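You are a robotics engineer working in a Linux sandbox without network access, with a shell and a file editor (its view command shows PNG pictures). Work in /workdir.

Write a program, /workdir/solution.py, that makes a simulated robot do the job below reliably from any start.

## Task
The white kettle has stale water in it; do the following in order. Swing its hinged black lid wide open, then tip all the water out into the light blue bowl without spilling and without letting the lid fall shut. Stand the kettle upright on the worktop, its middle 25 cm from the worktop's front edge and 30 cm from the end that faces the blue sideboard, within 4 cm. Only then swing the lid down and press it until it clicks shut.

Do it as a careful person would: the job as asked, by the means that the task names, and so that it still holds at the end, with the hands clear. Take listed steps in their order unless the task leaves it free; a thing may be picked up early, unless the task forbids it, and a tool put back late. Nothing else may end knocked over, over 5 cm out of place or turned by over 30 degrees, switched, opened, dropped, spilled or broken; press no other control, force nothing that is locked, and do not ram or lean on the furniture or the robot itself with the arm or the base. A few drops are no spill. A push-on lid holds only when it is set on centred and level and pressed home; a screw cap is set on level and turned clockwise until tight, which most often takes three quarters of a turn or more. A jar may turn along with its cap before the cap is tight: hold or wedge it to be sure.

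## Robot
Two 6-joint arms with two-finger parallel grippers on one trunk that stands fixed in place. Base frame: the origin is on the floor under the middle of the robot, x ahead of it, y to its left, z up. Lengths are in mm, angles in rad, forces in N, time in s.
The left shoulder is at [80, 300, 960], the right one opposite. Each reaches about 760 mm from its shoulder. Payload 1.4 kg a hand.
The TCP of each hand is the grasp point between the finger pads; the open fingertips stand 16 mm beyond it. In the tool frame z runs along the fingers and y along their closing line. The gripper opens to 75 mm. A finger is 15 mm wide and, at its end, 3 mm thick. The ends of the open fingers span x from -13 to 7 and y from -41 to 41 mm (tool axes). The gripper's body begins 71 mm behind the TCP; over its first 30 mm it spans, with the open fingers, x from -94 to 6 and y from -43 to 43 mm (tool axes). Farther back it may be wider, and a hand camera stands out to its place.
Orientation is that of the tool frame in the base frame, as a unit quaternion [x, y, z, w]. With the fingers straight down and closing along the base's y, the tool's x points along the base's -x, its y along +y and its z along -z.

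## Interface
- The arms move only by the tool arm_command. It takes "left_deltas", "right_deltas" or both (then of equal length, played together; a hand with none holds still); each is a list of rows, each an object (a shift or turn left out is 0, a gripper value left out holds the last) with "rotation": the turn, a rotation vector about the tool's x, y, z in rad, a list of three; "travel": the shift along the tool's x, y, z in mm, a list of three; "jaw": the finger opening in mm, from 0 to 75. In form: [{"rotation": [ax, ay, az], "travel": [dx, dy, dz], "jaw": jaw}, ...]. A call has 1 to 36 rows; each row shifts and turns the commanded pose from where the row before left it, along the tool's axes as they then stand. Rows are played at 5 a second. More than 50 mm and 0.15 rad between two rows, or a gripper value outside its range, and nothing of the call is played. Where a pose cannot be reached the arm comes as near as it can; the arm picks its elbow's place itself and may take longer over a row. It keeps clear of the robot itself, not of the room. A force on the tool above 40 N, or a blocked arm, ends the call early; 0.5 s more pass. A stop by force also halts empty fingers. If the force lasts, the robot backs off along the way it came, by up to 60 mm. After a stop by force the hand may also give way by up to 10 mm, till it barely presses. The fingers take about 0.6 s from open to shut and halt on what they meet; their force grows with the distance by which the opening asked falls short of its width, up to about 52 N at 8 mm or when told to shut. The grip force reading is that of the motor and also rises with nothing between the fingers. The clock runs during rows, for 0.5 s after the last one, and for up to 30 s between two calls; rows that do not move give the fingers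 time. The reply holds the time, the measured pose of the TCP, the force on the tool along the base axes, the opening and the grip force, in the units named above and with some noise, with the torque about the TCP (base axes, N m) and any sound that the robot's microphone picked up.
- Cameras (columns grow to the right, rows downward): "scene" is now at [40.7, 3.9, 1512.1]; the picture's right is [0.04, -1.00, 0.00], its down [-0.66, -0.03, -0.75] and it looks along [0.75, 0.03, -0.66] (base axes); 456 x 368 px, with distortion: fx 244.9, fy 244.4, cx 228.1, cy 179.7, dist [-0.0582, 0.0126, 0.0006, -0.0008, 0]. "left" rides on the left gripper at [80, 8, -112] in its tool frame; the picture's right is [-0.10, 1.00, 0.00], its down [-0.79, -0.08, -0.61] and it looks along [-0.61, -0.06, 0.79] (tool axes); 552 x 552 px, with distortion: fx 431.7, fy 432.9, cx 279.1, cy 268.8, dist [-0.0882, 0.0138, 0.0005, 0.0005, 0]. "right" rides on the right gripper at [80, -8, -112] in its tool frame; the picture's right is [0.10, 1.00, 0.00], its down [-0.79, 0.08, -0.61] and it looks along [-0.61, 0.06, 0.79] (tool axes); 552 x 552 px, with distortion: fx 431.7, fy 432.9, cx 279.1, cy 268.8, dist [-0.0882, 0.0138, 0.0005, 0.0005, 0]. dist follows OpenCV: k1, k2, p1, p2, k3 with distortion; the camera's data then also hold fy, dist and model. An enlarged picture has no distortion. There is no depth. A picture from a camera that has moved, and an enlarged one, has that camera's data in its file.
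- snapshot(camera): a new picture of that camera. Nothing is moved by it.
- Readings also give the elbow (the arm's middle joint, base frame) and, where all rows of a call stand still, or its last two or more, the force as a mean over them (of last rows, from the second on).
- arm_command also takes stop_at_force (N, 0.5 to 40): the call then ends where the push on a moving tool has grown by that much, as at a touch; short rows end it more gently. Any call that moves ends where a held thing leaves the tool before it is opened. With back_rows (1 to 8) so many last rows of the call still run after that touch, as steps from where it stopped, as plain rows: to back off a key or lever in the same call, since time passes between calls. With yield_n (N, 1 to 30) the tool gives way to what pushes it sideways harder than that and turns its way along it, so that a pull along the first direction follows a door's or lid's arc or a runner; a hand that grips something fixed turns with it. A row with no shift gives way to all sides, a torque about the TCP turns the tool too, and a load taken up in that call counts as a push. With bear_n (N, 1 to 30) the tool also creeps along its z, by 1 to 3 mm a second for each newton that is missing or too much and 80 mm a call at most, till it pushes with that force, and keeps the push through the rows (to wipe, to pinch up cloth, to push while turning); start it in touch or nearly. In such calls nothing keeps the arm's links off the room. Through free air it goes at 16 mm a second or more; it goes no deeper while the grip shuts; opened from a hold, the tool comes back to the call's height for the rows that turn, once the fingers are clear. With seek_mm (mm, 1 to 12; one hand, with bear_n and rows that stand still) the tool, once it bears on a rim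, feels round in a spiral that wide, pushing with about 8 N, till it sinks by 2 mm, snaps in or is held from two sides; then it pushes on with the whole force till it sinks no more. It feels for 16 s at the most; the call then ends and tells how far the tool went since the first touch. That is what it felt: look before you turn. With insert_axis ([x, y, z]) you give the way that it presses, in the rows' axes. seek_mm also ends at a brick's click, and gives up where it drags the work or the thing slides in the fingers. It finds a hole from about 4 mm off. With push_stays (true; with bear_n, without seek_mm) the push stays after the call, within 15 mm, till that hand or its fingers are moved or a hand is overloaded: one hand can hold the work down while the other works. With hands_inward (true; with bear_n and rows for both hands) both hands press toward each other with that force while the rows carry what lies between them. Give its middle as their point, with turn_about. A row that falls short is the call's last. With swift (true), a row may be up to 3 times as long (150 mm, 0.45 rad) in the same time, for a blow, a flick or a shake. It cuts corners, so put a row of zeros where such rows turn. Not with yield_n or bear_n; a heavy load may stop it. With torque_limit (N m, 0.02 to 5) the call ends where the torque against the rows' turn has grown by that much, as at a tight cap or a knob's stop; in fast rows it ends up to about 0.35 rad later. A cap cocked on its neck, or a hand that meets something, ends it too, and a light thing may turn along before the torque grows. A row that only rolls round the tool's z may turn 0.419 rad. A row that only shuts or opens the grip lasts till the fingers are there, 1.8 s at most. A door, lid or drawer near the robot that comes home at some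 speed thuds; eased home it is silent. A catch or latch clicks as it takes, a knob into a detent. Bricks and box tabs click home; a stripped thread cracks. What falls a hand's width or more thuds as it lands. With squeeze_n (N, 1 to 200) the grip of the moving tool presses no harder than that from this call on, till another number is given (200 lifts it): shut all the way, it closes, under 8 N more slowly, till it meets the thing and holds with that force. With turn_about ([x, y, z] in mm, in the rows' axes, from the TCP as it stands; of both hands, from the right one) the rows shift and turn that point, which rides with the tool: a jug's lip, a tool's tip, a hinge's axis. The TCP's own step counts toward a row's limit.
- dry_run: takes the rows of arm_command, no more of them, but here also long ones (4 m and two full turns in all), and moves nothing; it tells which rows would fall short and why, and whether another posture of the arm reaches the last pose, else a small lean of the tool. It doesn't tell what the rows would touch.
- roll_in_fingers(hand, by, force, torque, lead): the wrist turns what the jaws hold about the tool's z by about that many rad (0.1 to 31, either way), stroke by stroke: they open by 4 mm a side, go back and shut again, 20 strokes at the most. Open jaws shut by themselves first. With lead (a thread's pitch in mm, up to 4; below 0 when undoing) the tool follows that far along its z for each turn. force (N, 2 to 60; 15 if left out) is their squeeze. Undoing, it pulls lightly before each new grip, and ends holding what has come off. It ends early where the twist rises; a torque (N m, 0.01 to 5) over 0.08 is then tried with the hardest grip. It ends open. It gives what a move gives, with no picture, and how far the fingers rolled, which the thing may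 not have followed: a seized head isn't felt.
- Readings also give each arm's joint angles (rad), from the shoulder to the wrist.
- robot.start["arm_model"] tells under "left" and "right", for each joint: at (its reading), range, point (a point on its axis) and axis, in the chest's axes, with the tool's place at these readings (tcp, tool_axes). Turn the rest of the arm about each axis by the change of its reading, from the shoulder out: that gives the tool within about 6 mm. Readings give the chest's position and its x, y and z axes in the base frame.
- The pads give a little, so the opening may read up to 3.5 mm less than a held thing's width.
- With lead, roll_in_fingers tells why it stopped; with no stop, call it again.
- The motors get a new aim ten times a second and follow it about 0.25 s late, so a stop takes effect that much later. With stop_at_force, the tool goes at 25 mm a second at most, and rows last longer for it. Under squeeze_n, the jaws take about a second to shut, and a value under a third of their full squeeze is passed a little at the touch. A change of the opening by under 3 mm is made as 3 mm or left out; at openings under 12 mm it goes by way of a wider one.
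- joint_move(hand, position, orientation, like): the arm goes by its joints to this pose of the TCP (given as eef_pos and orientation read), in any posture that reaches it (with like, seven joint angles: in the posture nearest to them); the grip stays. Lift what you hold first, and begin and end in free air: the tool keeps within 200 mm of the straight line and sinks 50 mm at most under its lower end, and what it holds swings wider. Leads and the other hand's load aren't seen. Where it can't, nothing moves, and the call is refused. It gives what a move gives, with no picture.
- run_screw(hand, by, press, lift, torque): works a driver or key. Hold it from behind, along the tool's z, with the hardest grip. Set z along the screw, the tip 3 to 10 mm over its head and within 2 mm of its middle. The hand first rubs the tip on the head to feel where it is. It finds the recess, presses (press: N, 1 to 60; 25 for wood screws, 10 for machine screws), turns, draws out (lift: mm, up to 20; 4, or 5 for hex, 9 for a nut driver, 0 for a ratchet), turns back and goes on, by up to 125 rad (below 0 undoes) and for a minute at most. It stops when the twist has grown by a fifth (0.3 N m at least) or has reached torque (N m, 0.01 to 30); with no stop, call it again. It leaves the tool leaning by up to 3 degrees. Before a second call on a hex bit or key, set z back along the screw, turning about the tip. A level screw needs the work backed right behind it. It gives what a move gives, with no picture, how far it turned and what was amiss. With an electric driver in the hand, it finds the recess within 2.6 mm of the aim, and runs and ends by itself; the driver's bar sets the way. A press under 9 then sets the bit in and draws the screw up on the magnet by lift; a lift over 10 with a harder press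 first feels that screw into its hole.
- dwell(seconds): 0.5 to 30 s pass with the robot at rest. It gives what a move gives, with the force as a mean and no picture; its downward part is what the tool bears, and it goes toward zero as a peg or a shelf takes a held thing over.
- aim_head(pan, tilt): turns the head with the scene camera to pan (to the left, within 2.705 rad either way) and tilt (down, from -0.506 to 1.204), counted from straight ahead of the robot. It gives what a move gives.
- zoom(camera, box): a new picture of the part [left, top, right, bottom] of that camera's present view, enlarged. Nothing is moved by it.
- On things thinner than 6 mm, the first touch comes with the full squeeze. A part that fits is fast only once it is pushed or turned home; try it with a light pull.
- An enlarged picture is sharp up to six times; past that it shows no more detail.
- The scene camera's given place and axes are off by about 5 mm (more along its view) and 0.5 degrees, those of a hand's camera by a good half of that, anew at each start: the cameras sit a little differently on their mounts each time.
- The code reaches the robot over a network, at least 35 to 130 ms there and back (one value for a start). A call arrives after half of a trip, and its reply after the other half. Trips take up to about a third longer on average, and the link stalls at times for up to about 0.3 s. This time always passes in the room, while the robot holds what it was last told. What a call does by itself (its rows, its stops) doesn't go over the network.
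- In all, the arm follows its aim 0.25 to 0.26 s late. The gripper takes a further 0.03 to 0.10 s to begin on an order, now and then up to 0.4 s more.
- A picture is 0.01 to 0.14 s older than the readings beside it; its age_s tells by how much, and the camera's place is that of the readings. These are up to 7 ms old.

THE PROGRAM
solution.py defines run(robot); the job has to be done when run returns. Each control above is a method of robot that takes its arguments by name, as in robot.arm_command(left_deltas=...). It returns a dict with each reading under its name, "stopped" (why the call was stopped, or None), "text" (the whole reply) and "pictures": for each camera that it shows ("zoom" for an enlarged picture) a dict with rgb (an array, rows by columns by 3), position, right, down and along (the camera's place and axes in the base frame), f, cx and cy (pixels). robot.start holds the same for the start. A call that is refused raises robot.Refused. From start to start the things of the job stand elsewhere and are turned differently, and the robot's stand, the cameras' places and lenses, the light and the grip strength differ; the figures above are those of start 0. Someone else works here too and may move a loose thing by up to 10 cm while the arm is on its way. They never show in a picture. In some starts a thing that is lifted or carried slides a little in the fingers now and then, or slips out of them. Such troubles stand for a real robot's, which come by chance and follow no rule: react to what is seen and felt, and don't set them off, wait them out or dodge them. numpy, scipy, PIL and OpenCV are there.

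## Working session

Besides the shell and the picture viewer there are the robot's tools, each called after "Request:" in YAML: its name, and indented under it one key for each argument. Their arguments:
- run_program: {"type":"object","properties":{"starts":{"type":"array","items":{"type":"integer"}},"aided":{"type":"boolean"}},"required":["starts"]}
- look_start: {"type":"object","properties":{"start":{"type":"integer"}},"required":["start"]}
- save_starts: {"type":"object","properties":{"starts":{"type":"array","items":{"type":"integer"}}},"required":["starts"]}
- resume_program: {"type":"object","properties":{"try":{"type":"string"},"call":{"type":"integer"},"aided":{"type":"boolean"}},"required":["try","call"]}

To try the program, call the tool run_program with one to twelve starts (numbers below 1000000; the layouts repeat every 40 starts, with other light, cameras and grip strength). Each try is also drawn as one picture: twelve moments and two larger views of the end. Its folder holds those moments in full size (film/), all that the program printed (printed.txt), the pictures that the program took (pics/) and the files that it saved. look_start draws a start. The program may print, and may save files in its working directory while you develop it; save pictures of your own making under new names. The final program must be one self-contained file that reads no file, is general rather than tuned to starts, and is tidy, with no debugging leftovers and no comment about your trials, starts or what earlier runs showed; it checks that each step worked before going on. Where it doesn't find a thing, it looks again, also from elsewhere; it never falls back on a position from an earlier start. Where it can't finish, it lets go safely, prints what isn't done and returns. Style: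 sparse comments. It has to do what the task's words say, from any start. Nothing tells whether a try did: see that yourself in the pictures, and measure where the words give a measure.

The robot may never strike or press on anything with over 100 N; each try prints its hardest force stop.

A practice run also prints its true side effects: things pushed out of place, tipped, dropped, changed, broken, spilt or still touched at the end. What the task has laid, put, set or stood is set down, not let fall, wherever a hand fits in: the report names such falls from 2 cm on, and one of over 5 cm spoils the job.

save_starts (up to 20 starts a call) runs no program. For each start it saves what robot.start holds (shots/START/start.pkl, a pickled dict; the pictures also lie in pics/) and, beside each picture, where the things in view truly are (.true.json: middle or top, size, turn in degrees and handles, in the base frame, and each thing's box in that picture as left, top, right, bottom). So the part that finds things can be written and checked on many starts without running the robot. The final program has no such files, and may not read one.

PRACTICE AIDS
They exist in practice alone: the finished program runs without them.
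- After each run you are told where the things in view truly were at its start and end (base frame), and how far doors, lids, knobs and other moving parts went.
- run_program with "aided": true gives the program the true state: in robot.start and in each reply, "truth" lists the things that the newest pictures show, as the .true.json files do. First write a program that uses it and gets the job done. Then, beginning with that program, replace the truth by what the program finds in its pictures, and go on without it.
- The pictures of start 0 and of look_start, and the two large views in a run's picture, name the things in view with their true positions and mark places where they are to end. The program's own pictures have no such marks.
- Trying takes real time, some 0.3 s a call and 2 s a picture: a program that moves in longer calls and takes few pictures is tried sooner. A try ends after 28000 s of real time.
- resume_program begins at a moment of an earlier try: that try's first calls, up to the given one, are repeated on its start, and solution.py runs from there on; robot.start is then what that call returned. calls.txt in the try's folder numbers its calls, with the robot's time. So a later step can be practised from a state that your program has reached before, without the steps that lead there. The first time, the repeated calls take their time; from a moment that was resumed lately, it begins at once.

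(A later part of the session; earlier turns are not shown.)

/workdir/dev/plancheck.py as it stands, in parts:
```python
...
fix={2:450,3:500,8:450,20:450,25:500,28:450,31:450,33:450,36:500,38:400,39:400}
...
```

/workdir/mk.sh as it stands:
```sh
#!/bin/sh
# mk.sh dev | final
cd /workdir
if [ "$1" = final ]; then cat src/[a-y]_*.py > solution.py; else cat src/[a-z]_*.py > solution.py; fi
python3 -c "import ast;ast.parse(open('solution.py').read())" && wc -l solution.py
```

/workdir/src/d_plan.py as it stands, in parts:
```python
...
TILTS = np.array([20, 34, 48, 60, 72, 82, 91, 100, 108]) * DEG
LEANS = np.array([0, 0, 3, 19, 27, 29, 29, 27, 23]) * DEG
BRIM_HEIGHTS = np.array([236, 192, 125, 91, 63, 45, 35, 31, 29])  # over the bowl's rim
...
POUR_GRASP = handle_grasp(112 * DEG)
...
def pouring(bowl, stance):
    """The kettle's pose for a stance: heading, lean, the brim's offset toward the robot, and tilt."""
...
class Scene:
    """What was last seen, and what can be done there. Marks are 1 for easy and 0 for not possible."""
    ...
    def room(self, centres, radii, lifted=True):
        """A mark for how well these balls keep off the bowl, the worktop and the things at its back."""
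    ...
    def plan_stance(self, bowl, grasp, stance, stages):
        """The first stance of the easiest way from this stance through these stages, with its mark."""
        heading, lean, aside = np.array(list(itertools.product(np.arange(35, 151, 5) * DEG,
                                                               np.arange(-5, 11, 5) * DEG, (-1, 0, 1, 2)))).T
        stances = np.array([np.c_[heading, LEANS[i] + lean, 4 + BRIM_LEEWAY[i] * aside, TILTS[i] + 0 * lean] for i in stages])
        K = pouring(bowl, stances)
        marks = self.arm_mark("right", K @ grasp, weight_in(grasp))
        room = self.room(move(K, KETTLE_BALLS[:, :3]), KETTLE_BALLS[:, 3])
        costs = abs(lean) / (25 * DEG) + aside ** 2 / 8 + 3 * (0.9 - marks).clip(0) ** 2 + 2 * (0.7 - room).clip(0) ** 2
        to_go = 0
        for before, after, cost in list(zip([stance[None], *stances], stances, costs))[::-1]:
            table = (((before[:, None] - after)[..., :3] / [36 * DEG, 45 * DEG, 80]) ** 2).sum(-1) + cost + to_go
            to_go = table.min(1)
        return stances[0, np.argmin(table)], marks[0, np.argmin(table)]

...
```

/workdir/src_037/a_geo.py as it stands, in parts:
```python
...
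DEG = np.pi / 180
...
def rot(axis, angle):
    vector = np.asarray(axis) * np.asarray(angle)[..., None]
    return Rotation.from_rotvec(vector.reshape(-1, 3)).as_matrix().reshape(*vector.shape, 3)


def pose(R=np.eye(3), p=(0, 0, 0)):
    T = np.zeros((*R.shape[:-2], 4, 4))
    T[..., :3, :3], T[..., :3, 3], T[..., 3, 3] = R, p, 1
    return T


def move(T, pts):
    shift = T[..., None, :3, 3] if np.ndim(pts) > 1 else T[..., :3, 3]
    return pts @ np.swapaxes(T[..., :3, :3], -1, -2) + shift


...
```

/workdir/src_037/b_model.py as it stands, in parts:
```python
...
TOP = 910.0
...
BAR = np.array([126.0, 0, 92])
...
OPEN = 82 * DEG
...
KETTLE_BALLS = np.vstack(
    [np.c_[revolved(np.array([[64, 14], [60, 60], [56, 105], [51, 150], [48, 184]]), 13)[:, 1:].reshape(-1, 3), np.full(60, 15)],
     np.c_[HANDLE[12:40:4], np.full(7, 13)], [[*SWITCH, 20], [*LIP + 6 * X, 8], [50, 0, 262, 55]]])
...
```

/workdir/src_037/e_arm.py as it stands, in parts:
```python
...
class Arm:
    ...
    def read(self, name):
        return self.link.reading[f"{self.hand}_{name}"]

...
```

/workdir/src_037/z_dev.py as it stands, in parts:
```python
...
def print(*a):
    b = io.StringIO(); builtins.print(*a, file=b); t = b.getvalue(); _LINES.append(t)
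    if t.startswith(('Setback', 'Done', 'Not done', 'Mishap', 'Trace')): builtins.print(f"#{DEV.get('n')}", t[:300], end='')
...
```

Request:
resume_program:
  try: "040_start6007"
  call: 184
  aided: true

```text
start 6007: the program ran to its end; ended at 213 s after 1 calls; force stops 0; side effects: kettle tipped; kettle is still touched; picture: runs/045_start6007/film.png
truly, at the start (base frame, mm): kettle lid middle [585.0, 231.0, 1109.0], turned to -0.0 degrees (shut 0.0, open 82.0); kettle middle [592.0, 204.0, 1008.0], turned -73.0 degrees; bowl middle [639.0, -210.0, 951.0], turned 87.0 degrees; left sink counter worktop top [738.0, 73.0, 910.0], turned -90.0 degrees; kettle switch middle [507.0, 153.0, 932.0], turned to -0.0 degrees (shut 0.0, open 14.0); sink counter cupboard door middle [477.0, 128.0, 515.0], turned to 0.0 degrees (shut 0.0, open 94.0)
truly, at the end (base frame, mm): kettle lid middle [627.0, -229.0, 1193.0], turned to 80.0 degrees (shut 0.0, open 82.0); kettle middle [652.0, -355.0, 1099.0], turned -104.0 degrees; bowl middle [639.0, -210.0, 951.0], turned 87.0 degrees; left sink counter worktop top [738.0, 73.0, 910.0], turned -90.0 degrees; tap spout middle [900.0, -600.0, 1182.0], turned to 0.0 degrees (shut 0.0, open 60.0); tap lever middle [978.0, -660.0, 982.0], turned to -0.0 degrees (shut 0.0, open 40.0)
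truly, parts that move: kettle lid turns from 0 (shut) to 82 (open) degrees: -0 at the start, -0 to 80.1 on the way, 80 at the end; kettle switch turns from 0 (shut) to 14 (open) degrees: -0 at the start, -0 to -0 on the way, -0 at the end; sink counter cupboard door turns from 0 (shut) to 94 (open) degrees: 0 at the start, 0 to 0 on the way, 0 at the end; tap spout turns from 0 (shut) to 60 (open) degrees: 0 at the start, 0 to 0 on the way, 0 at the end; tap lever turns from 0 (shut) to 40 (open) degrees: -0 at the start, -0 to -0 on the way, -0 at the end
tilt 61 lean -12 tau 0.915 lid 80.0 beta -6.0 pitch 3.9
```

Request:
resume_program:
  try: "040_start6007"
  call: 185
  aided: true

```text
start 6007: the program ran to its end; ended at 214 s after 1 calls; force stops 0; side effects: kettle tipped; kettle is still touched; picture: runs/046_start6007/film.png
truly, at the start (base frame, mm): kettle lid middle [585.0, 231.0, 1109.0], turned to -0.0 degrees (shut 0.0, open 82.0); kettle middle [592.0, 204.0, 1008.0], turned -73.0 degrees; bowl middle [639.0, -210.0, 951.0], turned 87.0 degrees; left sink counter worktop top [738.0, 73.0, 910.0], turned -90.0 degrees; kettle switch middle [507.0, 153.0, 932.0], turned to -0.0 degrees (shut 0.0, open 14.0); sink counter cupboard door middle [477.0, 128.0, 515.0], turned to 0.0 degrees (shut 0.0, open 94.0)
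truly, at the end (base frame, mm): kettle lid middle [630.0, -233.0, 1202.0], turned to 79.8 degrees (shut 0.0, open 82.0); kettle middle [652.0, -356.0, 1104.0], turned -101.0 degrees; bowl middle [639.0, -210.0, 951.0], turned 87.0 degrees; left sink counter worktop top [738.0, 73.0, 910.0], turned -90.0 degrees; tap spout middle [900.0, -600.0, 1182.0], turned to 0.0 degrees (shut 0.0, open 60.0); tap lever middle [978.0, -660.0, 982.0], turned to -0.0 degrees (shut 0.0, open 40.0)
truly, parts that move: kettle lid turns from 0 (shut) to 82 (open) degrees: -0 at the start, -0 to 80 on the way, 79.8 at the end; kettle switch turns from 0 (shut) to 14 (open) degrees: -0 at the start, -0 to -0 on the way, -0 at the end; sink counter cupboard door turns from 0 (shut) to 94 (open) degrees: 0 at the start, 0 to 0 on the way, 0 at the end; tap spout turns from 0 (shut) to 60 (open) degrees: 0 at the start, 0 to 0 on the way, 0 at the end; tap lever turns from 0 (shut) to 40 (open) degrees: -0 at the start, -0 to -0 on the way, -0 at the end
tilt 59 lean -10 tau 0.905 lid 79.8 beta -5.8 pitch 4.2
```

```bash
cd /workdir && sed -n 160,192p runs/040_start6007/calls.txt; grep -h -o "t[0-9]* ln-\?[0-9]* lid[0-9.]* b-\?[0-9]*" runs/041_start6007/dev.txt | awk '{print}' | sed -n 30,110p | tr '\n' '|'
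```

```text
160 188.7 s zoom
161 189.8 s joint_move
162 190.6 s joint_move
163 191.4 s joint_move
164 192.2 s joint_move
165 197.3 s zoom
166 198.4 s joint_move
167 199.2 s joint_move
168 200.1 s joint_move
169 200.9 s joint_move
170 201.7 s joint_move
171 202.6 s joint_move
172 202.7 s zoom
173 203.9 s joint_move
174 204.7 s joint_move
175 205.5 s joint_move
176 206.4 s joint_move
177 207.2 s joint_move
178 208.0 s joint_move
179 208.9 s joint_move
180 208.9 s zoom
181 210.2 s joint_move
182 211.0 s joint_move
183 211.8 s joint_move
184 212.7 s joint_move
185 213.5 s joint_move
186 214.4 s joint_move
187 215.2 s joint_move
188 216.1 s joint_move
189 216.9 s joint_move
190 217.7 s joint_move
191 217.8 s zoom
192 219.2 s joint_move
t7 ln20 lid81.8 b23|t7 ln18 lid81.8 b23|t8 ln16 lid81.7 b23|t8 ln13 lid81.7 b23|t8 ln12 lid81.7 b23|t10 ln11 lid81.7 b23|t9 ln11 lid81.7 b23|t11 ln12 lid81.7 b23|t11 ln10 lid81.7 b23|t11 ln9 lid81.7 b23|t12 ln7 lid81.7 b23|t12 ln7 lid81.7 b23|t13 ln11 lid81.6 b23|t14 ln11 lid81.6 b23|t14 ln10 lid81.6 b23|t15 ln9 lid81.6 b23|t15 ln7 lid81.6 b23|t16 ln5 lid81.6 b23|t16 ln3 lid81.6 b23|t17 ln3 lid81.6 b23|t18 ln3 lid81.6 b23|t18 ln2 lid81.5 b24|t19 ln2 lid81.5 b24|t20 ln4 lid81.5 b23|t20 ln1 lid81.5 b23|t23 ln2 lid81.5 b23|t26 ln3 lid81.5 b23|t28 ln2 lid81.4 b23|t31 ln2 lid81.4 b23|t34 ln3 lid81.3 b23|t37 ln2 lid81.3 b23|t40 ln1 lid81.2 b23|t42 ln1 lid81.1 b23|t46 ln-0 lid81.1 b23|t48 ln-0 lid81.0 b23|t50 ln-2 lid81.0 b23|t52 ln-5 lid81.0 b23|t55 ln-8 lid81.0 b23|t56 ln-11 lid81.0 b23|t58 ln-14 lid81.0 b23|t60 ln-17 lid80.9 b22|t62 ln-19 lid80.9 b23|t65 ln-20 lid80.9 b22|t67 ln-22 lid80.9 b22|t69 ln-23 lid80.9 b20|t72 ln-24 lid80.9 b19|t74 ln-24 lid80.9 b19|t75 ln-25 lid80.9 b18|t78 ln-26 lid80.9 b18|t79 ln-27 lid80.9 b17|t82 ln-22 lid80.8 b9|t83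 ln-22 lid80.8 b9|t85 ln-24 lid80.7 b9|t87 ln-26 lid80.7 b9|t89 ln-21 lid80.8 b1|t91 ln-23 lid80.8 b1|t93 ln-23 lid80.8 b1|t94 ln-23 lid80.8 b1|t96 ln-24 lid80.8 b1|t98 ln-26 lid80.8 b1|t100 ln-26 lid80.9 b1|t103 ln-26 lid80.9 b1|t106 ln-26 lid80.9 b1|t108 ln-24 lid80.9 b1|t106 ln-25 lid81.0 b1|t103 ln-26 lid81.0 b1|t101 ln-26 lid81.0 b1|t97 ln-28 lid81.0 b2|t94 ln-29 lid81.0 b1|t92 ln-25 lid80.9 b-3|t88 ln-21 lid80.4 b-7|t85 ln-22 lid80.4 b-7|t82 ln-22 lid80.4 b-7|t80 ln-23 lid80.3 b-7|t77 ln-24 lid80.3 b-7|t73 ln-24 lid80.3 b-7|t71 ln-24 lid80.3 b-7|t69 ln-22 lid80.2 b-7|t66 ln-18 lid80.2 b-7|t64 ln-16 lid80.2 b-7|t62 ln-14 lid80.2 b-7|
```

```bash
cd /workdir && cp -r src src_040 && python3 - <<'EOF'
import re
p='src/d_plan.py'; s=open(p).read()
s=s.replace("LEANS = np.array([0, 0, 3, 19, 27, 29, 29, 27, 23]) * DEG","LEANS = np.array([0, 3, 14, 23, 28, 29, 29, 27, 23]) * DEG")
s=s.replace("""        costs = abs(lean) / (25 * DEG) + aside ** 2 / 8 + 3 * (0.9 - marks).clip(0) ** 2 + 2 * (0.7 - room).clip(0) ** 2
""","""        costs = np.maximum(lean, -3 * lean) / (25 * DEG) + aside ** 2 / 8
        costs = costs + 3 * (0.9 - marks).clip(0) ** 2 + 2 * (0.7 - room).clip(0) ** 2
""")
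open(p,'w').write(s)
EOF
cat dev/plancheck.py; cat dev/planerr.py
```

```text
exec(open('/workdir/dev/lib.py').read())
L=pickle.load(open('/workdir/dev/layouts.pkl','rb'))
fix={2:450,3:500,8:450,20:450,25:500,28:450,31:450,33:450,36:500,38:400,39:400}
def show(K): return f"({K[0,3]:.0f},{K[1,3]:.0f},{yaw_of(K)/DEG:.0f})"
def way(sc,h,A,B,g):
    Ks=samples(straight(A,B)); return min(sc.room(move(Ks,KETTLE_BALLS[:,:3]),KETTLE_BALLS[:,3],False).min(),sc.arm_mark(h,Ks@g,weight_in(g)).min())
for s,l in L.items():
    W=pose(p=(430 if l['W'][0,3]<455 else 480, fix.get(s,round((l['W'][1,3]-5)/50)*50),TOP))
    sc=Scene(W,np.r_[l['B'][:2],TOP],l['K'],0.0,[]); t0=time.time(); out=f"{s} K{show(sc.kettle)} B{l['B'][:2]} g{sc.goal[:2]} |"
    for i in range(5):
        m=sc.ready_mark(sc.kettle)
        if m>0.35: break
        p=sc.plan_twist()
        if p: h,g,route=p; sc.kettle=route[-1]; out+=f" {h[0]}{len(route)}->{show(sc.kettle)} c{sc.stand_mark(route).min():.1f}"
        else: h,g,K=sc.plan_carry(*sc.handier_stands()); out+=f" CARRY {h[0]}{show(K)} w{way(sc,h,shifted(sc.kettle,LOW*Z),shifted(K,LOW*Z),g):.1f}"; sc.kettle=K
    out+=f" ready {m:.1f} lid#{np.argmax(sc.lid_marks(sc.kettle))} |"; sc.lid=OPEN
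    g=POUR_GRASP; H=sc.over('right',sc.kettle,g); st=np.array([wrap(yaw_of(H)+np.pi),0,40,0]); S=[];M=[]
    for i in range(len(TILTS)):
        st,m=sc.plan_stance(sc.bowl,g,st,range(i,len(TILTS))); S.append(st); M.append(m)
    S=np.array(S); P=pouring(sc.bowl,S[0]); rm=sc.room(move(pouring(sc.bowl,S),KETTLE_BALLS[:,:3]),KETTLE_BALLS[:,3]).min()
    out+=f" w{way(sc,'right',shifted(sc.kettle,LOW*Z),H,g):.1f} w{way(sc,'right',H,P,g):.1f} pour h{(S[2::2,0]/DEG).round().astype(int)} l{(S[4::2,1]/DEG).round().astype(int)} a{S[4::2,2].astype(int)} m{min(M):.2f} r{rm:.1f} |"
    sc.kettle=sc.plan_set_down('right',g); H=sc.over('right',sc.kettle,g)
    out+=f" w{way(sc,'right',P,H,g):.1f} w{way(sc,'right',shifted(sc.kettle,LOW*Z),H,g):.1f} down {show(sc.kettle)} off {sc.off_goal(sc.kettle):.0f} m{sc.lift_mark('right',sc.kettle,g):.1f}"
    if sc.off_goal(sc.kettle)>25:
        h,g,K=sc.plan_carry(*sc.goal_stands(STRETCHED)); w=way(sc,h,shifted(sc.kettle,LOW*Z),shifted(K,LOW*Z),g); sc.kettle=K; out+=f" {h[0]} {show(K)} off {sc.off_goal(sc.kettle):.0f} w{w:.1f}"
    print(out,f"lid {sc.lid_marks(sc.kettle).max():.1f} t{time.time()-t0:.1f}")
# planner under a common camera error: planerr.py ex ey
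exec(open('/workdir/dev/plancheck.py').read().split('for s,l in L.items():')[0])
e=np.array([float(sys.argv[1]),float(sys.argv[2]),0]); verbose=len(sys.argv)>3
for s,l in L.items():
    if verbose and str(s) not in sys.argv[3:]: continue
    W=pose(p=(430 if l['W'][0,3]<455 else 480, fix.get(s,round((l['W'][1,3]-5)/50)*50),TOP))
    sc=Scene(shifted(W,e),np.r_[l['B'][:2],TOP]+e,shifted(l['K'],e),0.0,[])
    out=f"{s} K{show(sc.kettle)} B{sc.bowl[:2].round()} g{sc.goal[:2]} |"; ws=[]
    try:
        for i in range(8):
            m=sc.ready_mark(sc.kettle)
            if m>0.35: break
            p=sc.plan_twist()
            if p: h,g,route=p; sc.kettle=route[-1]; out+=f" {h[0]}{len(route)}->{show(sc.kettle)}"
            else: h,g,K=sc.plan_carry(*sc.handier_stands()); w=way(sc,h,shifted(sc.kettle,LOW*Z),shifted(K,LOW*Z),g); ws.append(w); out+=f" CARRY {h[0]}{show(K)} w{w:.1f}"; sc.kettle=K
        else: raise Setback('never ready')
        out+=f" ready {m:.1f} lid#{np.argmax(sc.lid_marks(sc.kettle))}"
        sc.lid=OPEN; g=POUR_GRASP; H=sc.over('right',sc.kettle,g); st=np.array([wrap(yaw_of(H)+np.pi),0,40,0]); S=[];M=[]
        for i in range(len(TILTS)):
            st,m=sc.plan_stance(sc.bowl,g,st,range(i,len(TILTS))); S.append(st); M.append(m)
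        S=np.array(S); P=pouring(sc.bowl,S[0]); rm=sc.room(move(pouring(sc.bowl,S),KETTLE_BALLS[:,:3]),KETTLE_BALLS[:,3]).min()
        ws+=[way(sc,'right',shifted(sc.kettle,LOW*Z),H,g),way(sc,'right',H,P,g),min(M),rm+0.15]; out+=f" pour {np.round(ws[-4:],1)} M{np.round(M,1)} a{S[4::2,2]}"
        sc.kettle=sc.plan_set_down('right',g); H=sc.over('right',sc.kettle,g)
        ws+=[way(sc,'right',P,H,g),way(sc,'right',shifted(sc.kettle,LOW*Z),H,g)]; out+=f" down {show(sc.kettle)} {np.round(ws[-2:],1)}"
        if sc.off_goal(sc.kettle)>25:
            h,g,K=sc.plan_carry(*sc.goal_stands(STRETCHED)); w=way(sc,h,shifted(sc.kettle,LOW*Z),shifted(K,LOW*Z),g); ws.append(w); sc.kettle=K; out+=f" {h[0]} {show(K)} w{w:.1f}"
        lm=sc.lid_marks(sc.kettle); out+=f" off {sc.off_goal(sc.kettle):.0f} lid#{np.argmax(lm)} {lm.max():.1f}"; ws.append(lm.max())
        if min(ws)<0.1 or verbose or 'CARRY' in out: raise Setback('low mark' if min(ws)<0.1 else '')
    except Setback as x: print(out,'!!',x,flush=True)
print('done',e)
```

```bash
cd /workdir && nproc && cat dev/lib.py | head -20 && cat > dev/leancheck.py <<'EOF'
# pour plans (there and back) with a slipped grasp: leancheck.py beta_slip
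exec(open('/workdir/dev/plancheck.py').read().split('for s,l in L.items():')[0])
import os
if os.environ.get('OLD'): LEANS = np.array([0, 0, 3, 19, 27, 29, 29, 27, 23]) * DEG
slip=float(sys.argv[1])*DEG
seen=set()
for s,l in L.items():
    W=pose(p=(430 if l['W'][0,3]<455 else 480, fix.get(s,round((l['W'][1,3]-5)/50)*50),TOP))
    sc=Scene(W,np.r_[l['B'][:2],TOP],l['K'],OPEN,[])
    g=POUR_GRASP; st=np.array([75*DEG,0,40,0]); S=[];M=[];G=[]
    for i in range(len(TILTS)):
        if i>=5: g=pose(rot(Z,-slip*min((i-4)/2,1)),BAR)@pose(p=-BAR)@POUR_GRASP
        st,m=sc.plan_stance(sc.bowl,g,st,range(i,len(TILTS))); S.append(st); M.append(m)
    back=[6,4,2,0]
    while back:
        st,m=sc.plan_stance(sc.bowl,g,st,back); S.append(st); M.append(m); back.pop(0)
    S=np.array(S); rm=sc.room(move(pouring(sc.bowl,S),KETTLE_BALLS[:,:3]),KETTLE_BALLS[:,3]).min()
    print(s,l['B'][:2].round(),'lean',(S[:,1]/DEG).round().astype(int),'aside',S[:,2].astype(int),'m %.2f@%d r %.2f'%(min(M),np.argmin(M),rm))
EOF
(python3 dev/leancheck.py 0 > /tmp/l0.txt & python3 dev/leancheck.py 30 > /tmp/l30.txt & OLD=1 python3 dev/leancheck.py 0 > /tmp/o0.txt & OLD=1 python3 dev/leancheck.py 30 > /tmp/o30.txt; wait); for f in l0 o0 l30 o30; do echo $f; sort -t m -k2 /tmp/$f.txt | awk '{print}' | python3 -c "
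import sys,re
L=[l.strip() for l in sys.stdin]
L.sort(key=lambda l: float(re.search(r' m (-?[0-9.]+)',l).group(1)))
print('\n'.join(L[:7]))"; done
```

```text
2
import pickle,sys,json,glob,os
for f in sorted(glob.glob('/workdir/src/[a-y]_*.py')): exec(compile(open(f).read(),f,'exec'))
np.set_printoptions(precision=3,suppress=True,linewidth=200)
def sheet(ims,cols,w=456,out='/workdir/view/a.png'):
    ims=[cv2.resize(i,(w,int(i.shape[0]*w/i.shape[1])),interpolation=cv2.INTER_AREA if i.shape[1]>w else cv2.INTER_CUBIC) for i in ims]
    while len(ims)%cols: ims.append(ims[0]*0)
    rows=[]
    for r in range(len(ims)//cols):
        g=ims[r*cols:r*cols+cols]; h=max(i.shape[0] for i in g)
        rows.append(np.hstack([np.pad(i,((0,h-i.shape[0]),(0,0),(0,0))) for i in g]))
    cv2.imwrite(out,np.vstack(rows))
def trueK(tr):
    tr=tr if isinstance(tr,dict) else {t['name']:t for t in tr}
    k=tr['kettle']; l=tr['kettle lid']
    if k['tilt']==0 and k['centre'][2]<1010:
        R=rot(Z,np.radians(k['yaw'])); c=(np.array(k['centre'])-31*R[:,0]+np.array(l['pivot'])-61*R[:,0])/2; c[2]=910
        return pose(R,c)
    A=np.array([[31,0,98.],[61,0,199],[61,100,199],[124.7,0,113]]); B=np.array([k['centre'],l['pivot'],np.array(l['pivot'])+100*unit(np.array(l['axis'])),k['handles'][0]],float)
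    R=Rotation.align_vectors(B-B.mean(0),A-A.mean(0))[0].as_matrix()
    return pose(R,B.mean(0)-R@A.mean(0))
l0

o0

l30

o30
Traceback (most recent call last):
  File "/workdir/dev/leancheck.py", line 18, in <module>
    print(s,l['B'][:2].round(),'lean',(S[:,1]/DEG).round().astype(int),'aside',S[:,2].astype(int),'m %.2f@%d r %.2f'%(min(M),np.argmin(M),rm))
            ^^^^^^^^^^^^^^^^
AttributeError: 'list' object has no attribute 'round'. Did you mean: 'count'?
Traceback (most recent call last):
  File "/workdir/dev/leancheck.py", line 18, in <module>
    print(s,l['B'][:2].round(),'lean',(S[:,1]/DEG).round().astype(int),'aside',S[:,2].astype(int),'m %.2f@%d r %.2f'%(min(M),np.argmin(M),rm))
            ^^^^^^^^^^^^^^^^
AttributeError: 'list' object has no attribute 'round'. Did you mean: 'count'?
Traceback (most recent call last):
  File "/workdir/dev/leancheck.py", line 18, in <module>
    print(s,l['B'][:2].round(),'lean',(S[:,1]/DEG).round().astype(int),'aside',S[:,2].astype(int),'m %.2f@%d r %.2f'%(min(M),np.argmin(M),rm))
            ^^^^^^^^^^^^^^^^
AttributeError: 'list' object has no attribute 'round'. Did you mean: 'count'?
Traceback (most recent call last):
  File "/workdir/dev/leancheck.py", line 18, in <module>
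    print(s,l['B'][:2].round(),'lean',(S[:,1]/DEG).round().astype(int),'aside',S[:,2].astype(int),'m %.2f@%d r %.2f'%(min(M),np.argmin(M),rm))
            ^^^^^^^^^^^^^^^^
AttributeError: 'list' object has no attribute 'round'. Did you mean: 'count'?
```

```bash
cd /workdir && sed -i "s/l\['B'\]\[:2\].round()/np.round(l['B'][:2])/" dev/leancheck.py && cat > dev/leanall.sh <<'EOF'
cd /workdir
(python3 dev/leancheck.py 0 > /tmp/l0.txt & python3 dev/leancheck.py 30 > /tmp/l30.txt & OLD=1 python3 dev/leancheck.py 0 > /tmp/o0.txt & OLD=1 python3 dev/leancheck.py 30 > /tmp/o30.txt; wait); for f in l0 o0 l30 o30; do echo $f; cat /tmp/$f.txt | python3 -c "
import sys,re
L=[l.strip() for l in sys.stdin]
L.sort(key=lambda l: float(re.search(r' m (-?[0-9.]+)',l).group(1)))
print('\n'.join(L[:6]))"; done
EOF
sh dev/leanall.sh
```

```text
l0
20 [ 740. -222.] lean [ 0  8 14 23 28 29 29 27 33 29 28 14  5] aside [64 54 44  4  4  4  4  4 20  4  4  4  4] m 0.44@8 r 0.41
5 [661. -86.] lean [ 0  3 14 23 28 29 29 27 33 29 28 14  0] aside [ 4  4  4  4  4  4  4  4 20  4  4  4  4] m 0.52@8 r 0.27
3 [ 781. -139.] lean [10  8 14 23 28 29 29 27 33 29 28 19 10] aside [ 64 104  84  52  20  20  20  36  20  20  20  44  64] m 0.55@0 r 0.02
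25 [ 722. -153.] lean [ 0  3 14 23 28 29 29 27 33 29 28 14  5] aside [64 54  4  4  4  4  4  4 20  4  4  4  4] m 0.58@8 r 0.28
14 [ 660. -111.] lean [ 0  3 14 23 28 29 29 27 33 29 28 14  0] aside [ 4  4  4  4  4  4  4  4 20  4  4  4  4] m 0.59@8 r 0.29
18 [ 731. -218.] lean [ 0  3 14 23 28 29 29 27 33 29 28 14  0] aside [64 54  4  4  4  4  4 20 20  4  4  4  4] m 0.60@8 r 0.07
o0
20 [ 740. -222.] lean [ 0  5  8 19 27 29 29 27 33 29 27  8  0] aside [64 54 44  4  4  4  4  4 20  4  4 44 64] m 0.44@8 r 0.41
5 [661. -86.] lean [ 0  0  3 19 27 29 29 27 33 29 27  3  0] aside [ 4  4  4  4  4  4  4  4 20  4  4  4  4] m 0.52@8 r 0.27
3 [ 781. -139.] lean [10 10 13 19 27 29 29 27 33 29 27 13  0] aside [ 64 104  84  52  20  20  20  36  20  20  20  84 124] m 0.55@0 r 0.02
25 [ 722. -153.] lean [ 0  5  8 19 27 29 29 27 33 29 27  8  0] aside [64 54 44  4  4  4  4  4 20  4  4 44 64] m 0.58@8 r 0.28
14 [ 660. -111.] lean [ 0  0  3 19 27 29 29 27 33 29 27  3  0] aside [ 4  4  4  4  4  4  4  4 20  4  4  4  4] m 0.59@8 r 0.29
18 [ 731. -218.] lean [ 0  0  3 19 27 29 29 27 33 29 27  8  0] aside [64 54 44  4  4  4  4 20 20 20 20 44 64] m 0.60@8 r 0.07
l30
21 [ 534. -206.] lean [ 0  3 14 23 28 29 24 22 18 24 28 14  0] aside [  4   4   4   4   4   4 -12 -12 -12 -12   4   4   4] m 0.06@6 r 0.42
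4 [ 545. -221.] lean [ 0  3 14 23 28 29 24 22 18 24 28 14  0] aside [  4   4   4   4   4   4 -12 -12 -12 -12   4   4   4] m 0.08@6 r 0.42
11 [ 547. -226.] lean [ 0  3 14 23 28 29 24 22 18 24 28 14  0] aside [  4   4   4   4   4   4 -12 -12 -12 -12   4   4   4] m 0.09@6 r 0.42
24 [ 551. -278.] lean [ 0  3 14 23 28 29 24 22 18 24 28 14  0] aside [  4   4   4   4   4   4 -12 -12 -12 -12   4   4   4] m 0.09@7 r 0.42
17 [ 544. -205.] lean [ 0  3 14 23 28 29 24 22 18 24 28 14  0] aside [  4   4   4   4   4   4 -12 -12 -12 -12   4   4   4] m 0.10@6 r 0.42
0 [ 549. -199.] lean [ 0  3 14 23 28 29 24 22 18 24 28 14  0] aside [  4   4   4   4   4   4 -12 -12   4 -12   4   4   4] m 0.13@6 r 0.42
o30
21 [ 534. -206.] lean [ 0  0  3 19 27 29 24 22 18 24 27  3  0] aside [  4   4   4   4   4   4 -12 -12 -12 -12   4   4   4] m 0.06@6 r 0.42
4 [ 545. -221.] lean [ 0  0  3 19 27 29 24 22 18 24 27  3  0] aside [  4   4   4   4   4   4 -12 -12 -12 -12   4   4   4] m 0.08@6 r 0.42
11 [ 547. -226.] lean [ 0  0  3 19 27 29 24 22 18 24 27  3  0] aside [  4   4   4   4   4   4 -12 -12 -12 -12   4   4   4] m 0.09@6 r 0.42
24 [ 551. -278.] lean [ 0  0  3 19 27 29 24 22 18 24 27  3  0] aside [  4   4   4   4   4   4 -12 -12 -12 -12   4   4   4] m 0.09@7 r 0.42
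17 [ 544. -205.] lean [ 0  0  3 19 27 29 24 22 18 24 27  3  0] aside [  4   4   4   4   4   4 -12 -12 -12 -12   4   4   4] m 0.10@6 r 0.42
0 [ 549. -199.] lean [ 0  0  3 19 27 29 24 22 18 24 27  3  0] aside [  4   4   4   4   4   4 -12 -12   4 -12   4   4   4] m 0.13@6 r 0.42
```

```bash
cd /workdir && ./mk.sh dev
```

```text
1362 solution.py
```

Request:
run_program:
  starts: [6007,5003,5038,1030,4034,21]
  aided: true

```text
start 6007: the program ran to its end; ended at 423 s after 351 calls; force stops 0; side effects: none; picture: runs/047_start6007/film.png
truly, at the start (base frame, mm): kettle lid middle [585.0, 231.0, 1109.0], turned to -0.0 degrees (shut 0.0, open 82.0); kettle middle [592.0, 204.0, 1008.0], turned -73.0 degrees; bowl middle [639.0, -210.0, 951.0], turned 87.0 degrees; left sink counter worktop top [738.0, 73.0, 910.0], turned -90.0 degrees; kettle switch middle [507.0, 153.0, 932.0], turned to -0.0 degrees (shut 0.0, open 14.0); sink counter cupboard door middle [477.0, 128.0, 515.0], turned to 0.0 degrees (shut 0.0, open 94.0)
truly, at the end (base frame, mm): kettle lid middle [696.0, 160.0, 1109.0], turned to -0.0 degrees (shut 0.0, open 82.0); kettle middle [688.0, 133.0, 1008.0], turned -106.0 degrees; bowl middle [639.0, -210.0, 951.0], turned 87.0 degrees; left sink counter worktop top [738.0, 73.0, 910.0], turned -90.0 degrees
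truly, parts that move: kettle lid turns from 0 (shut) to 82 (open) degrees: -0 at the start, -0 to 82 on the way, -0 at the end; kettle switch turns from 0 (shut) to 14 (open) degrees: -0 at the start, -0 to -0 on the way, 0 at the end; sink counter cupboard door turns from 0 (shut) to 94 (open) degrees: 0 at the start, 0 to 0 on the way, 0 at the end; spray bottle trigger turns from 0 (shut) to 20 (open) degrees: -0 at the start, -0 to -0 on the way, -0 at the end; tap spout turns from 0 (shut) to 60 (open) degrees: 0 at the start, 0 to 0 on the way, 0 at the end; tap lever turns from 0 (shut) to 40 (open) degrees: -0 at the start, -0 to -0 on the way, -0 at the end
#268 Setback: the hand does not find the kettle where the head saw it.
#330 Setback: the hand does not find the kettle where the head saw it.
#351 Done: the kettle is empty, stands on its place, and its lid has clicked shut.

start 5003: the program ran to its end; ended at 407 s after 343 calls; force stops 0; side effects: none; picture: runs/047_start5003/film.png
truly, at the start (base frame, mm): kettle lid middle [642.0, 130.0, 1109.0], turned to -0.0 degrees (shut 0.0, open 82.0); kettle middle [661.0, 150.0, 1008.0], turned 47.0 degrees; bowl middle [781.0, -139.0, 951.0], turned -12.0 degrees; sink counter cupboard door middle [527.0, 178.0, 515.0], turned to 0.0 degrees (shut 0.0, open 94.0)
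truly, at the end (base frame, mm): kettle lid middle [729.0, 214.0, 1109.0], turned to -0.0 degrees (shut 0.0, open 82.0); kettle middle [719.0, 188.0, 1008.0], turned -110.0 degrees; bowl middle [781.0, -139.0, 951.0], turned -12.0 degrees
truly, parts that move: kettle lid turns from 0 (shut) to 82 (open) degrees: -0 at the start, -0 to 82 on the way, -0 at the end; sink counter cupboard door turns from 0 (shut) to 94 (open) degrees: 0 at the start, 0 to 0 on the way, 0 at the end; spray bottle trigger turns from 0 (shut) to 20 (open) degrees: -0 at the start, -0 to -0 on the way, -0 at the end; kettle switch turns from 0 (shut) to 14 (open) degrees: 0 at the start, 0 to 0 on the way, 0 at the end; tap spout turns from 0 (shut) to 60 (open) degrees: 0 at the start, 0 to 0 on the way, 0 at the end
#343 Done: the kettle is empty, stands on its place, and its lid has clicked shut.

start 5038: the program ran to its end; ended at 456 s after 371 calls; force stops 0; side effects: none; picture: runs/047_start5038/film.png
truly, at the start (base frame, mm): kettle lid middle [638.0, 109.0, 1109.0], turned to -0.0 degrees (shut 0.0, open 82.0); kettle middle [629.0, 135.0, 1008.0], turned 111.0 degrees; bowl middle [749.0, -238.0, 951.0], turned -8.0 degrees; left sink counter worktop top [788.0, 23.0, 910.0], turned -90.0 degrees
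truly, at the end (base frame, mm): kettle lid middle [728.0, 118.0, 1109.0], turned to -0.0 degrees (shut 0.0, open 82.0); kettle middle [713.0, 95.0, 1008.0], turned -121.0 degrees; bowl middle [749.0, -238.0, 951.0], turned -8.0 degrees
truly, parts that move: kettle lid turns from 0 (shut) to 82 (open) degrees: -0 at the start, -0 to 82 on the way, -0 at the end; kettle switch turns from 0 (shut) to 14 (open) degrees: -0 at the start, -0 to -0 on the way, 0 at the end; spray bottle trigger turns from 0 (shut) to 20 (open) degrees: -0 at the start, -0 to -0 on the way, -0 at the end; tap spout turns from 0 (shut) to 60 (open) degrees: 0 at the start, 0 to 0 on the way, 0 at the end
#371 Done: the kettle is empty, stands on its place, and its lid has clicked shut.

start 1030: the program ran to its end; ended at 381 s after 326 calls; force stops 0; side effects: none; picture: runs/047_start1030/film.png
truly, at the start (base frame, mm): kettle lid middle [608.0, 152.0, 1109.0], turned to -0.0 degrees (shut 0.0, open 82.0); kettle middle [588.0, 132.0, 1008.0], turned -134.0 degrees; bowl middle [566.0, -222.0, 951.0], turned -59.0 degrees; left sink counter worktop top [738.0, 73.0, 910.0], turned -90.0 degrees; kettle switch middle [502.0, 181.0, 932.0], turned to -0.0 degrees (shut 0.0, open 14.0); sink counter cupboard door middle [477.0, 128.0, 515.0], turned to 0.0 degrees (shut 0.0, open 94.0)
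truly, at the end (base frame, mm): kettle lid middle [686.0, 166.0, 1109.0], turned to -0.0 degrees (shut 0.0, open 82.0); kettle middle [681.0, 138.0, 1008.0], turned -98.0 degrees; bowl middle [566.0, -222.0, 951.0], turned -59.0 degrees
truly, parts that move: kettle lid turns from 0 (shut) to 82 (open) degrees: -0 at the start, -0 to 82 on the way, -0 at the end; kettle switch turns from 0 (shut) to 14 (open) degrees: -0 at the start, -0 to -0 on the way, 0 at the end; sink counter cupboard door turns from 0 (shut) to 94 (open) degrees: 0 at the start, 0 to 0 on the way, 0 at the end; spray bottle trigger turns from 0 (shut) to 20 (open) degrees: -0 at the start, -0 to -0 on the way, -0 at the end; tap spout turns from 0 (shut) to 60 (open) degrees: 0 at the start, 0 to 0 on the way, 0 at the end
#326 Not done: keeping the lid from falling shut. All else is done.

start 4034: the program ran to its end; ended at 306 s after 273 calls; force stops 0; side effects: none; picture: runs/047_start4034/film.png
truly, at the start (base frame, mm): kettle lid middle [637.0, 181.0, 1109.0], turned to -0.0 degrees (shut 0.0, open 82.0); kettle middle [609.0, 184.0, 1008.0], turned 174.0 degrees; bowl middle [589.0, -136.0, 951.0], turned -46.0 degrees; left sink counter worktop top [738.0, 73.0, 910.0], turned -90.0 degrees; kettle switch middle [594.0, 283.0, 932.0], turned to -0.0 degrees (shut 0.0, open 14.0); sink counter cupboard door middle [477.0, 128.0, 515.0], turned to 0.0 degrees (shut 0.0, open 94.0)
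truly, at the end (base frame, mm): kettle lid middle [687.0, 173.0, 1109.0], turned to -0.0 degrees (shut 0.0, open 82.0); kettle middle [681.0, 145.0, 1008.0], turned -100.0 degrees; bowl middle [589.0, -136.0, 951.0], turned -46.0 degrees
truly, parts that move: kettle lid turns from 0 (shut) to 82 (open) degrees: -0 at the start, -0 to 82 on the way, -0 at the end; kettle switch turns from 0 (shut) to 14 (open) degrees: -0 at the start, -0 to -0 on the way, 0 at the end; sink counter cupboard door turns from 0 (shut) to 94 (open) degrees: 0 at the start, 0 to 0 on the way, 0 at the end; spray bottle trigger turns from 0 (shut) to 20 (open) degrees: -0 at the start, -0 to -0 on the way, -0 at the end; tap spout turns from 0 (shut) to 60 (open) degrees: 0 at the start, 0 to 0 on the way, 0 at the end
#273 Done: the kettle is empty, stands on its place, and its lid has clicked shut.

start 21: the program ran to its end; ended at 279 s after 251 calls; force stops 0; side effects: none; picture: runs/047_start21/film.png
truly, at the start (base frame, mm): kettle lid middle [564.0, 103.0, 1109.0], turned to -0.0 degrees (shut 0.0, open 82.0); kettle middle [554.0, 76.0, 1008.0], turned -110.0 degrees; bowl middle [534.0, -206.0, 951.0], turned 83.0 degrees; kettle switch middle [455.0, 87.0, 932.0], turned to -0.0 degrees (shut 0.0, open 14.0)
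truly, at the end (base frame, mm): kettle lid middle [685.0, 111.0, 1109.0], turned to -0.0 degrees (shut 0.0, open 82.0); kettle middle [672.0, 86.0, 1008.0], turned -116.0 degrees; bowl middle [534.0, -206.0, 951.0], turned 83.0 degrees; left sink counter worktop top [738.0, 23.0, 910.0], turned -90.0 degrees
truly, parts that move: kettle lid turns from 0 (shut) to 82 (open) degrees: -0 at the start, -0 to 82 on the way, -0 at the end; kettle switch turns from 0 (shut) to 14 (open) degrees: -0 at the start, -0 to -0 on the way, 0 at the end; spray bottle trigger turns from 0 (shut) to 20 (open) degrees: -0 at the start, -0 to -0 on the way, -0 at the end; tap spout turns from 0 (shut) to 60 (open) degrees: 0 at the start, 0 to 0 on the way, 0 at the end
#251 Done: the kettle is empty, stands on its place, and its lid has clicked shut.
```

```bash
cd /workdir && cat > dev/pour2.py <<'EOF'
import sys,re,numpy as np,glob
for d in sorted(glob.glob('/workdir/runs/'+sys.argv[1])):
    print('==',d[-12:]); line=''
    for l in open(d+'/dev.txt'):
        if '| z' in l:
            r={k:float(v) for k,v in re.findall(r'([a-z]+)(-?[0-9.]+)',l.split('| ')[-1])}
            if r['t']>50:
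                th,g=np.radians([r['t'],r['ln']]); tau=np.sin(th)*np.cos(g)*.990+np.cos(th)*.139
                gr=re.search(r' g(\d+)',l).group(1); w=re.search(r' w([\d.]+)',l).group(1)
                line+=f" {r['t']:.0f}/{-r['ln']:.0f} b{r['b']:.0f}p{r['p']:.0f} {r['lid']:.1f} .{100*tau:.0f}|"
        if 'stance' in l:
            if line: print(st,line,'g'+gr,'w'+w)
            line=''; st=re.sub(r'[ .]+',' ',l.strip()[7:].split('mark')[0])
    print(line)
EOF
python3 dev/pour2.py '047_start1030'; python3 dev/pour2.py '047_start6007';  python3 dev/pour2.py '047_start50*'
```

```text
== 47_start1030
[85 23 4 60 ]   53/15 b19p11 81.0 .85| 55/16 b18p10 81.0 .86| 58/17 b17p9 81.0 .88| 60/17 b16p9 81.0 .89| g50 w19.9
[95 28 4 72 ]   62/18 b15p8 80.9 .90| 64/19 b14p7 80.9 .90| 65/20 b12p6 80.9 .90| 67/20 b11p5 80.9 .91| 69/21 b10p5 80.9 .91| 70/22 b10p4 80.9 .91| g50 w19.9
[100 29 4 82 ]   73/23 b10p4 80.9 .91| 75/24 b10p4 80.9 .91| 77/24 b9p4 80.9 .91| 79/24 b8p4 80.9 .91| 81/19 b2p3 80.3 .95| g50 w19.8
[105 29 4 91 ]   84/21 b2p3 80.3 .93| 85/21 b2p3 80.3 .93| 88/22 b1p3 80.2 .92| g50 w19.8
[110 27 4 100 ]   89/22 b1p3 80.2 .92| 92/22 b1p3 80.2 .91| 94/22 b1p3 80.1 .91| 97/23 b1p3 80.1 .89| g50 w19.8
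[110 23 4 108 ]   100/23 b1p3 80.1 .87| 103/22 b1p3 80.1 .86| 105/21 b1p3 80.1 .86| g50 w19.8
[100 29 4 91 ]   103/21 b1p4 80.0 .87| 101/23 b1p4 79.9 .87| 98/24 b1p4 79.9 .88| 95/24 b1p4 79.9 .89| 92/26 b1p3 79.9 .88| 90/22 b-6p3 78.4 .92| g50 w19.6
[100 28 4 72 ]   86/22 b-6p3 0.0 .93| 84/22 b-5p3 -0.0 .93| 80/21 b-5p3 -0.0 .93| 77/20 b-6p3 -0.0 .94| 74/21 b-5p3 -0.0 .93| 70/21 b-5p2 -0.0 .92| g50 w19.8
[100 14 4 48 ]   67/18 b-6p3 -0.0 .92| 65/18 b-5p3 -0.0 .91| 61/16 b-5p2 -0.0 .90| 58/15 b-5p3 -0.0 .88| 55/14 b-5p3 -0.0 .87| 52/13 b-5p2 -0.0 .85| g50 w19.8

== 47_start6007
[85 23 4 60 ]   53/16 b23p12 81.1 .84| 55/18 b22p12 81.0 .85| 58/19 b22p12 81.0 .87| 60/20 b21p11 81.0 .88| g58 w19.9
[90 28 4 72 ]   62/20 b20p10 81.0 .89| 65/21 b20p9 81.0 .90| 67/22 b19p8 80.9 .90| 69/23 b18p8 80.9 .90| 71/23 b17p7 80.9 .91| g58 w19.9
[95 29 4 82 ]   73/25 b17p6 80.9 .90| 75/26 b16p7 80.9 .90| 77/28 b16p6 80.9 .88| 79/22 b9p5 80.8 .93| 81/23 b9p5 80.8 .92| g58 w19.9
[100 29 4 91 ]   83/23 b9p5 80.8 .92| 86/25 b9p5 80.8 .90| 88/27 b9p5 80.8 .89| 89/21 b0p4 80.9 .93| 91/23 b0p4 80.9 .91| g58 w19.5
[105 27 4 100 ]   93/23 b0p4 80.9 .90| 96/24 b0p5 80.9 .88| 98/25 b0p5 80.9 .87| 101/27 b1p5 80.9 .84| g58 w19.5
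[110 23 4 108 ]   103/27 b1p5 80.9 .83| 106/26 b0p5 81.0 .82| 109/24 b0p5 81.0 .81| g58 w19.5
[110 29 4 91 ]   106/24 b0p5 81.0 .83| 103/25 b0p5 81.0 .84| 101/26 b0p5 81.0 .85| 97/27 b0p5 81.0 .86| 94/28 b0p5 81.0 .86| 91/29 b1p5 81.0 .86| g58 w19.5
[105 28 4 72 ]   89/30 b1p5 81.0 .86| 86/29 b1p5 81.0 .87| 83/29 b0p5 81.0 .88| 80/28 b0p5 81.0 .88| 77/28 b0p5 81.0 .88| 75/27 b0p5 81.0 .89| 72/27 b0p5 80.9 .88| g58 w19.5
[100 14 4 48 ]   69/25 b0p5 80.9 .89| 67/24 b0p5 80.9 .89| 64/23 b0p5 80.9 .88| 62/22 b0p5 80.9 .88| 59/20 b-0p5 80.9 .87| 57/18 b0p5 80.9 .87| 54/18 b1p5 80.9 .84| 51/16 b0p5 80.9 .83| g58 w19.5

== 47_start5003
[65 23 4 60 ]   52/17 b16p8 81.0 .83| 56/16 b15p7 81.0 .87| 58/18 b15p7 81.0 .87| 60/19 b13p6 81.0 .88| g50 w19.8
[70 28 4 72 ]   61/20 b12p5 81.0 .88| 64/20 b11p5 80.9 .90| 66/21 b10p5 80.9 .90| 68/23 b10p5 80.9 .90| 70/24 b9p4 80.9 .90| g50 w19.8
[75 29 4 82 ]   73/25 b8p4 80.9 .90| 74/25 b8p4 80.9 .90| 77/26 b8p4 80.9 .90| 78/22 b2p3 80.8 .93| 81/22 b2p4 80.8 .93| g50 w19.8
[80 29 4 91 ]   83/24 b2p4 80.8 .91| 85/25 b2p4 80.8 .91| 88/21 b-4p4 80.8 .93| 90/23 b-4p4 80.8 .91| g50 w19.8
[ 90 27 20 100 ]   91/24 b-4p4 80.8 .90| 93/24 b-4p4 80.8 .90| 95/25 b-4p4 80.8 .88| 97/26 b-5p4 80.8 .87| 99/26 b-5p5 80.8 .86| g50 w19.8
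[110 23 20 108 ]   100/27 b-4p5 80.9 .84| 102/25 b-5p5 80.9 .85| 102/26 b-5p4 80.9 .84| 103/25 b-4p4 80.9 .84| 104/26 b-5p4 81.0 .83| 105/26 b-5p4 81.0 .82| 106/25 b-4p4 81.0 .82| g50 w19.8
[90 29 20 91 ]   105/25 b-4p4 81.0 .83| 102/23 b-5p4 80.9 .86| 101/23 b-5p4 80.9 .87| 99/25 b-5p4 80.9 .86| 98/25 b-5p4 81.0 .87| 96/26 b-5p4 81.0 .87| 94/27 b-5p4 81.0 .87| 93/24 b-10p4 80.9 .90| g50 w19.4
[80 28 4 72 ]   91/23 b-11p3 80.8 .91| 88/24 b-11p3 80.9 .91| 85/26 b-10p3 80.9 .90| 83/26 b-10p3 80.9 .90| 80/27 b-10p3 80.9 .89| 78/27 b-10p3 80.9 .89| 75/28 b-10p3 80.9 .88| 72/28 b-10p2 80.9 .87| g50 w19.8
[70 14 4 48 ]   70/28 b-10p3 80.9 .87| 67/25 b-10p2 80.9 .88| 65/23 b-10p2 80.9 .88| 62/22 b-9p2 80.9 .88| 60/20 b-9p2 80.9 .88| 56/19 b-9p1 80.9 .85| 54/18 b-9p1 80.9 .84| 51/16 b-9p1 81.0 .83| g50 w19.8

== 47_start5038
[70 23 4 60 ]   53/15 b18p9 81.0 .85| 55/15 b17p10 81.0 .86| 58/16 b17p9 81.0 .88| 60/18 b16p8 81.0 .88| g54 w20.0
[75 28 4 72 ]   62/18 b15p7 81.0 .90| 64/19 b14p6 80.9 .90| 66/19 b12p5 80.9 .91| 68/20 b11p4 80.9 .91| 70/23 b11p4 80.9 .90| g54 w20.0
[80 29 4 82 ]   73/23 b10p4 80.9 .91| 74/25 b9p4 80.9 .90| 76/25 b8p4 80.9 .90| 78/25 b6p4 80.9 .91| 81/20 b1p3 80.8 .94| g54 w19.6
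[85 29 4 91 ]   82/21 b1p4 80.8 .93| 84/22 b1p4 80.8 .93| 86/24 b1p4 80.7 .91| 88/21 b-4p3 80.6 .93| 90/23 b-5p3 80.6 .91| g54 w19.6
[ 95 27 20 100 ]   92/23 b-4p4 80.6 .91| 94/24 b-5p4 80.6 .89| 95/26 b-4p3 80.6 .87| 98/27 b-5p4 80.6 .85| 99/27 b-5p4 80.6 .85| g54 w19.6
[105 28 20 108 ]   101/28 b-5p3 80.6 .83| 103/28 b-5p4 80.7 .82| 104/28 b-4p4 80.7 .81| 106/29 b-4p4 80.7 .79| 108/29 b-4p4 80.8 .78| g54 w19.6
[90 29 4 91 ]   106/29 b-5p4 81.1 .79| 104/30 b-5p4 81.1 .80| 102/28 b-6p3 81.1 .83| 100/23 b-12p3 80.9 .87| 98/23 b-12p3 80.9 .88| 96/23 b-12p3 80.9 .89| 94/23 b-12p3 80.9 .90| 92/23 b-12p3 80.9 .91| g54 w19.6
[85 28 4 72 ]   90/23 b-12p2 80.9 .91| 86/23 b-12p2 80.9 .92| 84/23 b-12p3 80.9 .92| 80/24 b-12p2 80.9 .91| 78/25 b-12p2 80.9 .91| 75/26 b-12p2 80.9 .90| 72/26 b-12p2 80.9 .89| g54 w19.6
[75 14 4 48 ]   69/25 b-12p2 80.9 .89| 66/22 b-12p2 80.9 .90| 63/21 b-12p1 80.9 .89| 60/20 b-11p1 80.9 .88| 57/18 b-11p1 80.9 .87| 55/16 b-11p1 80.9 .86| 52/15 b-11p1 80.9 .84| g54 w19.6
```

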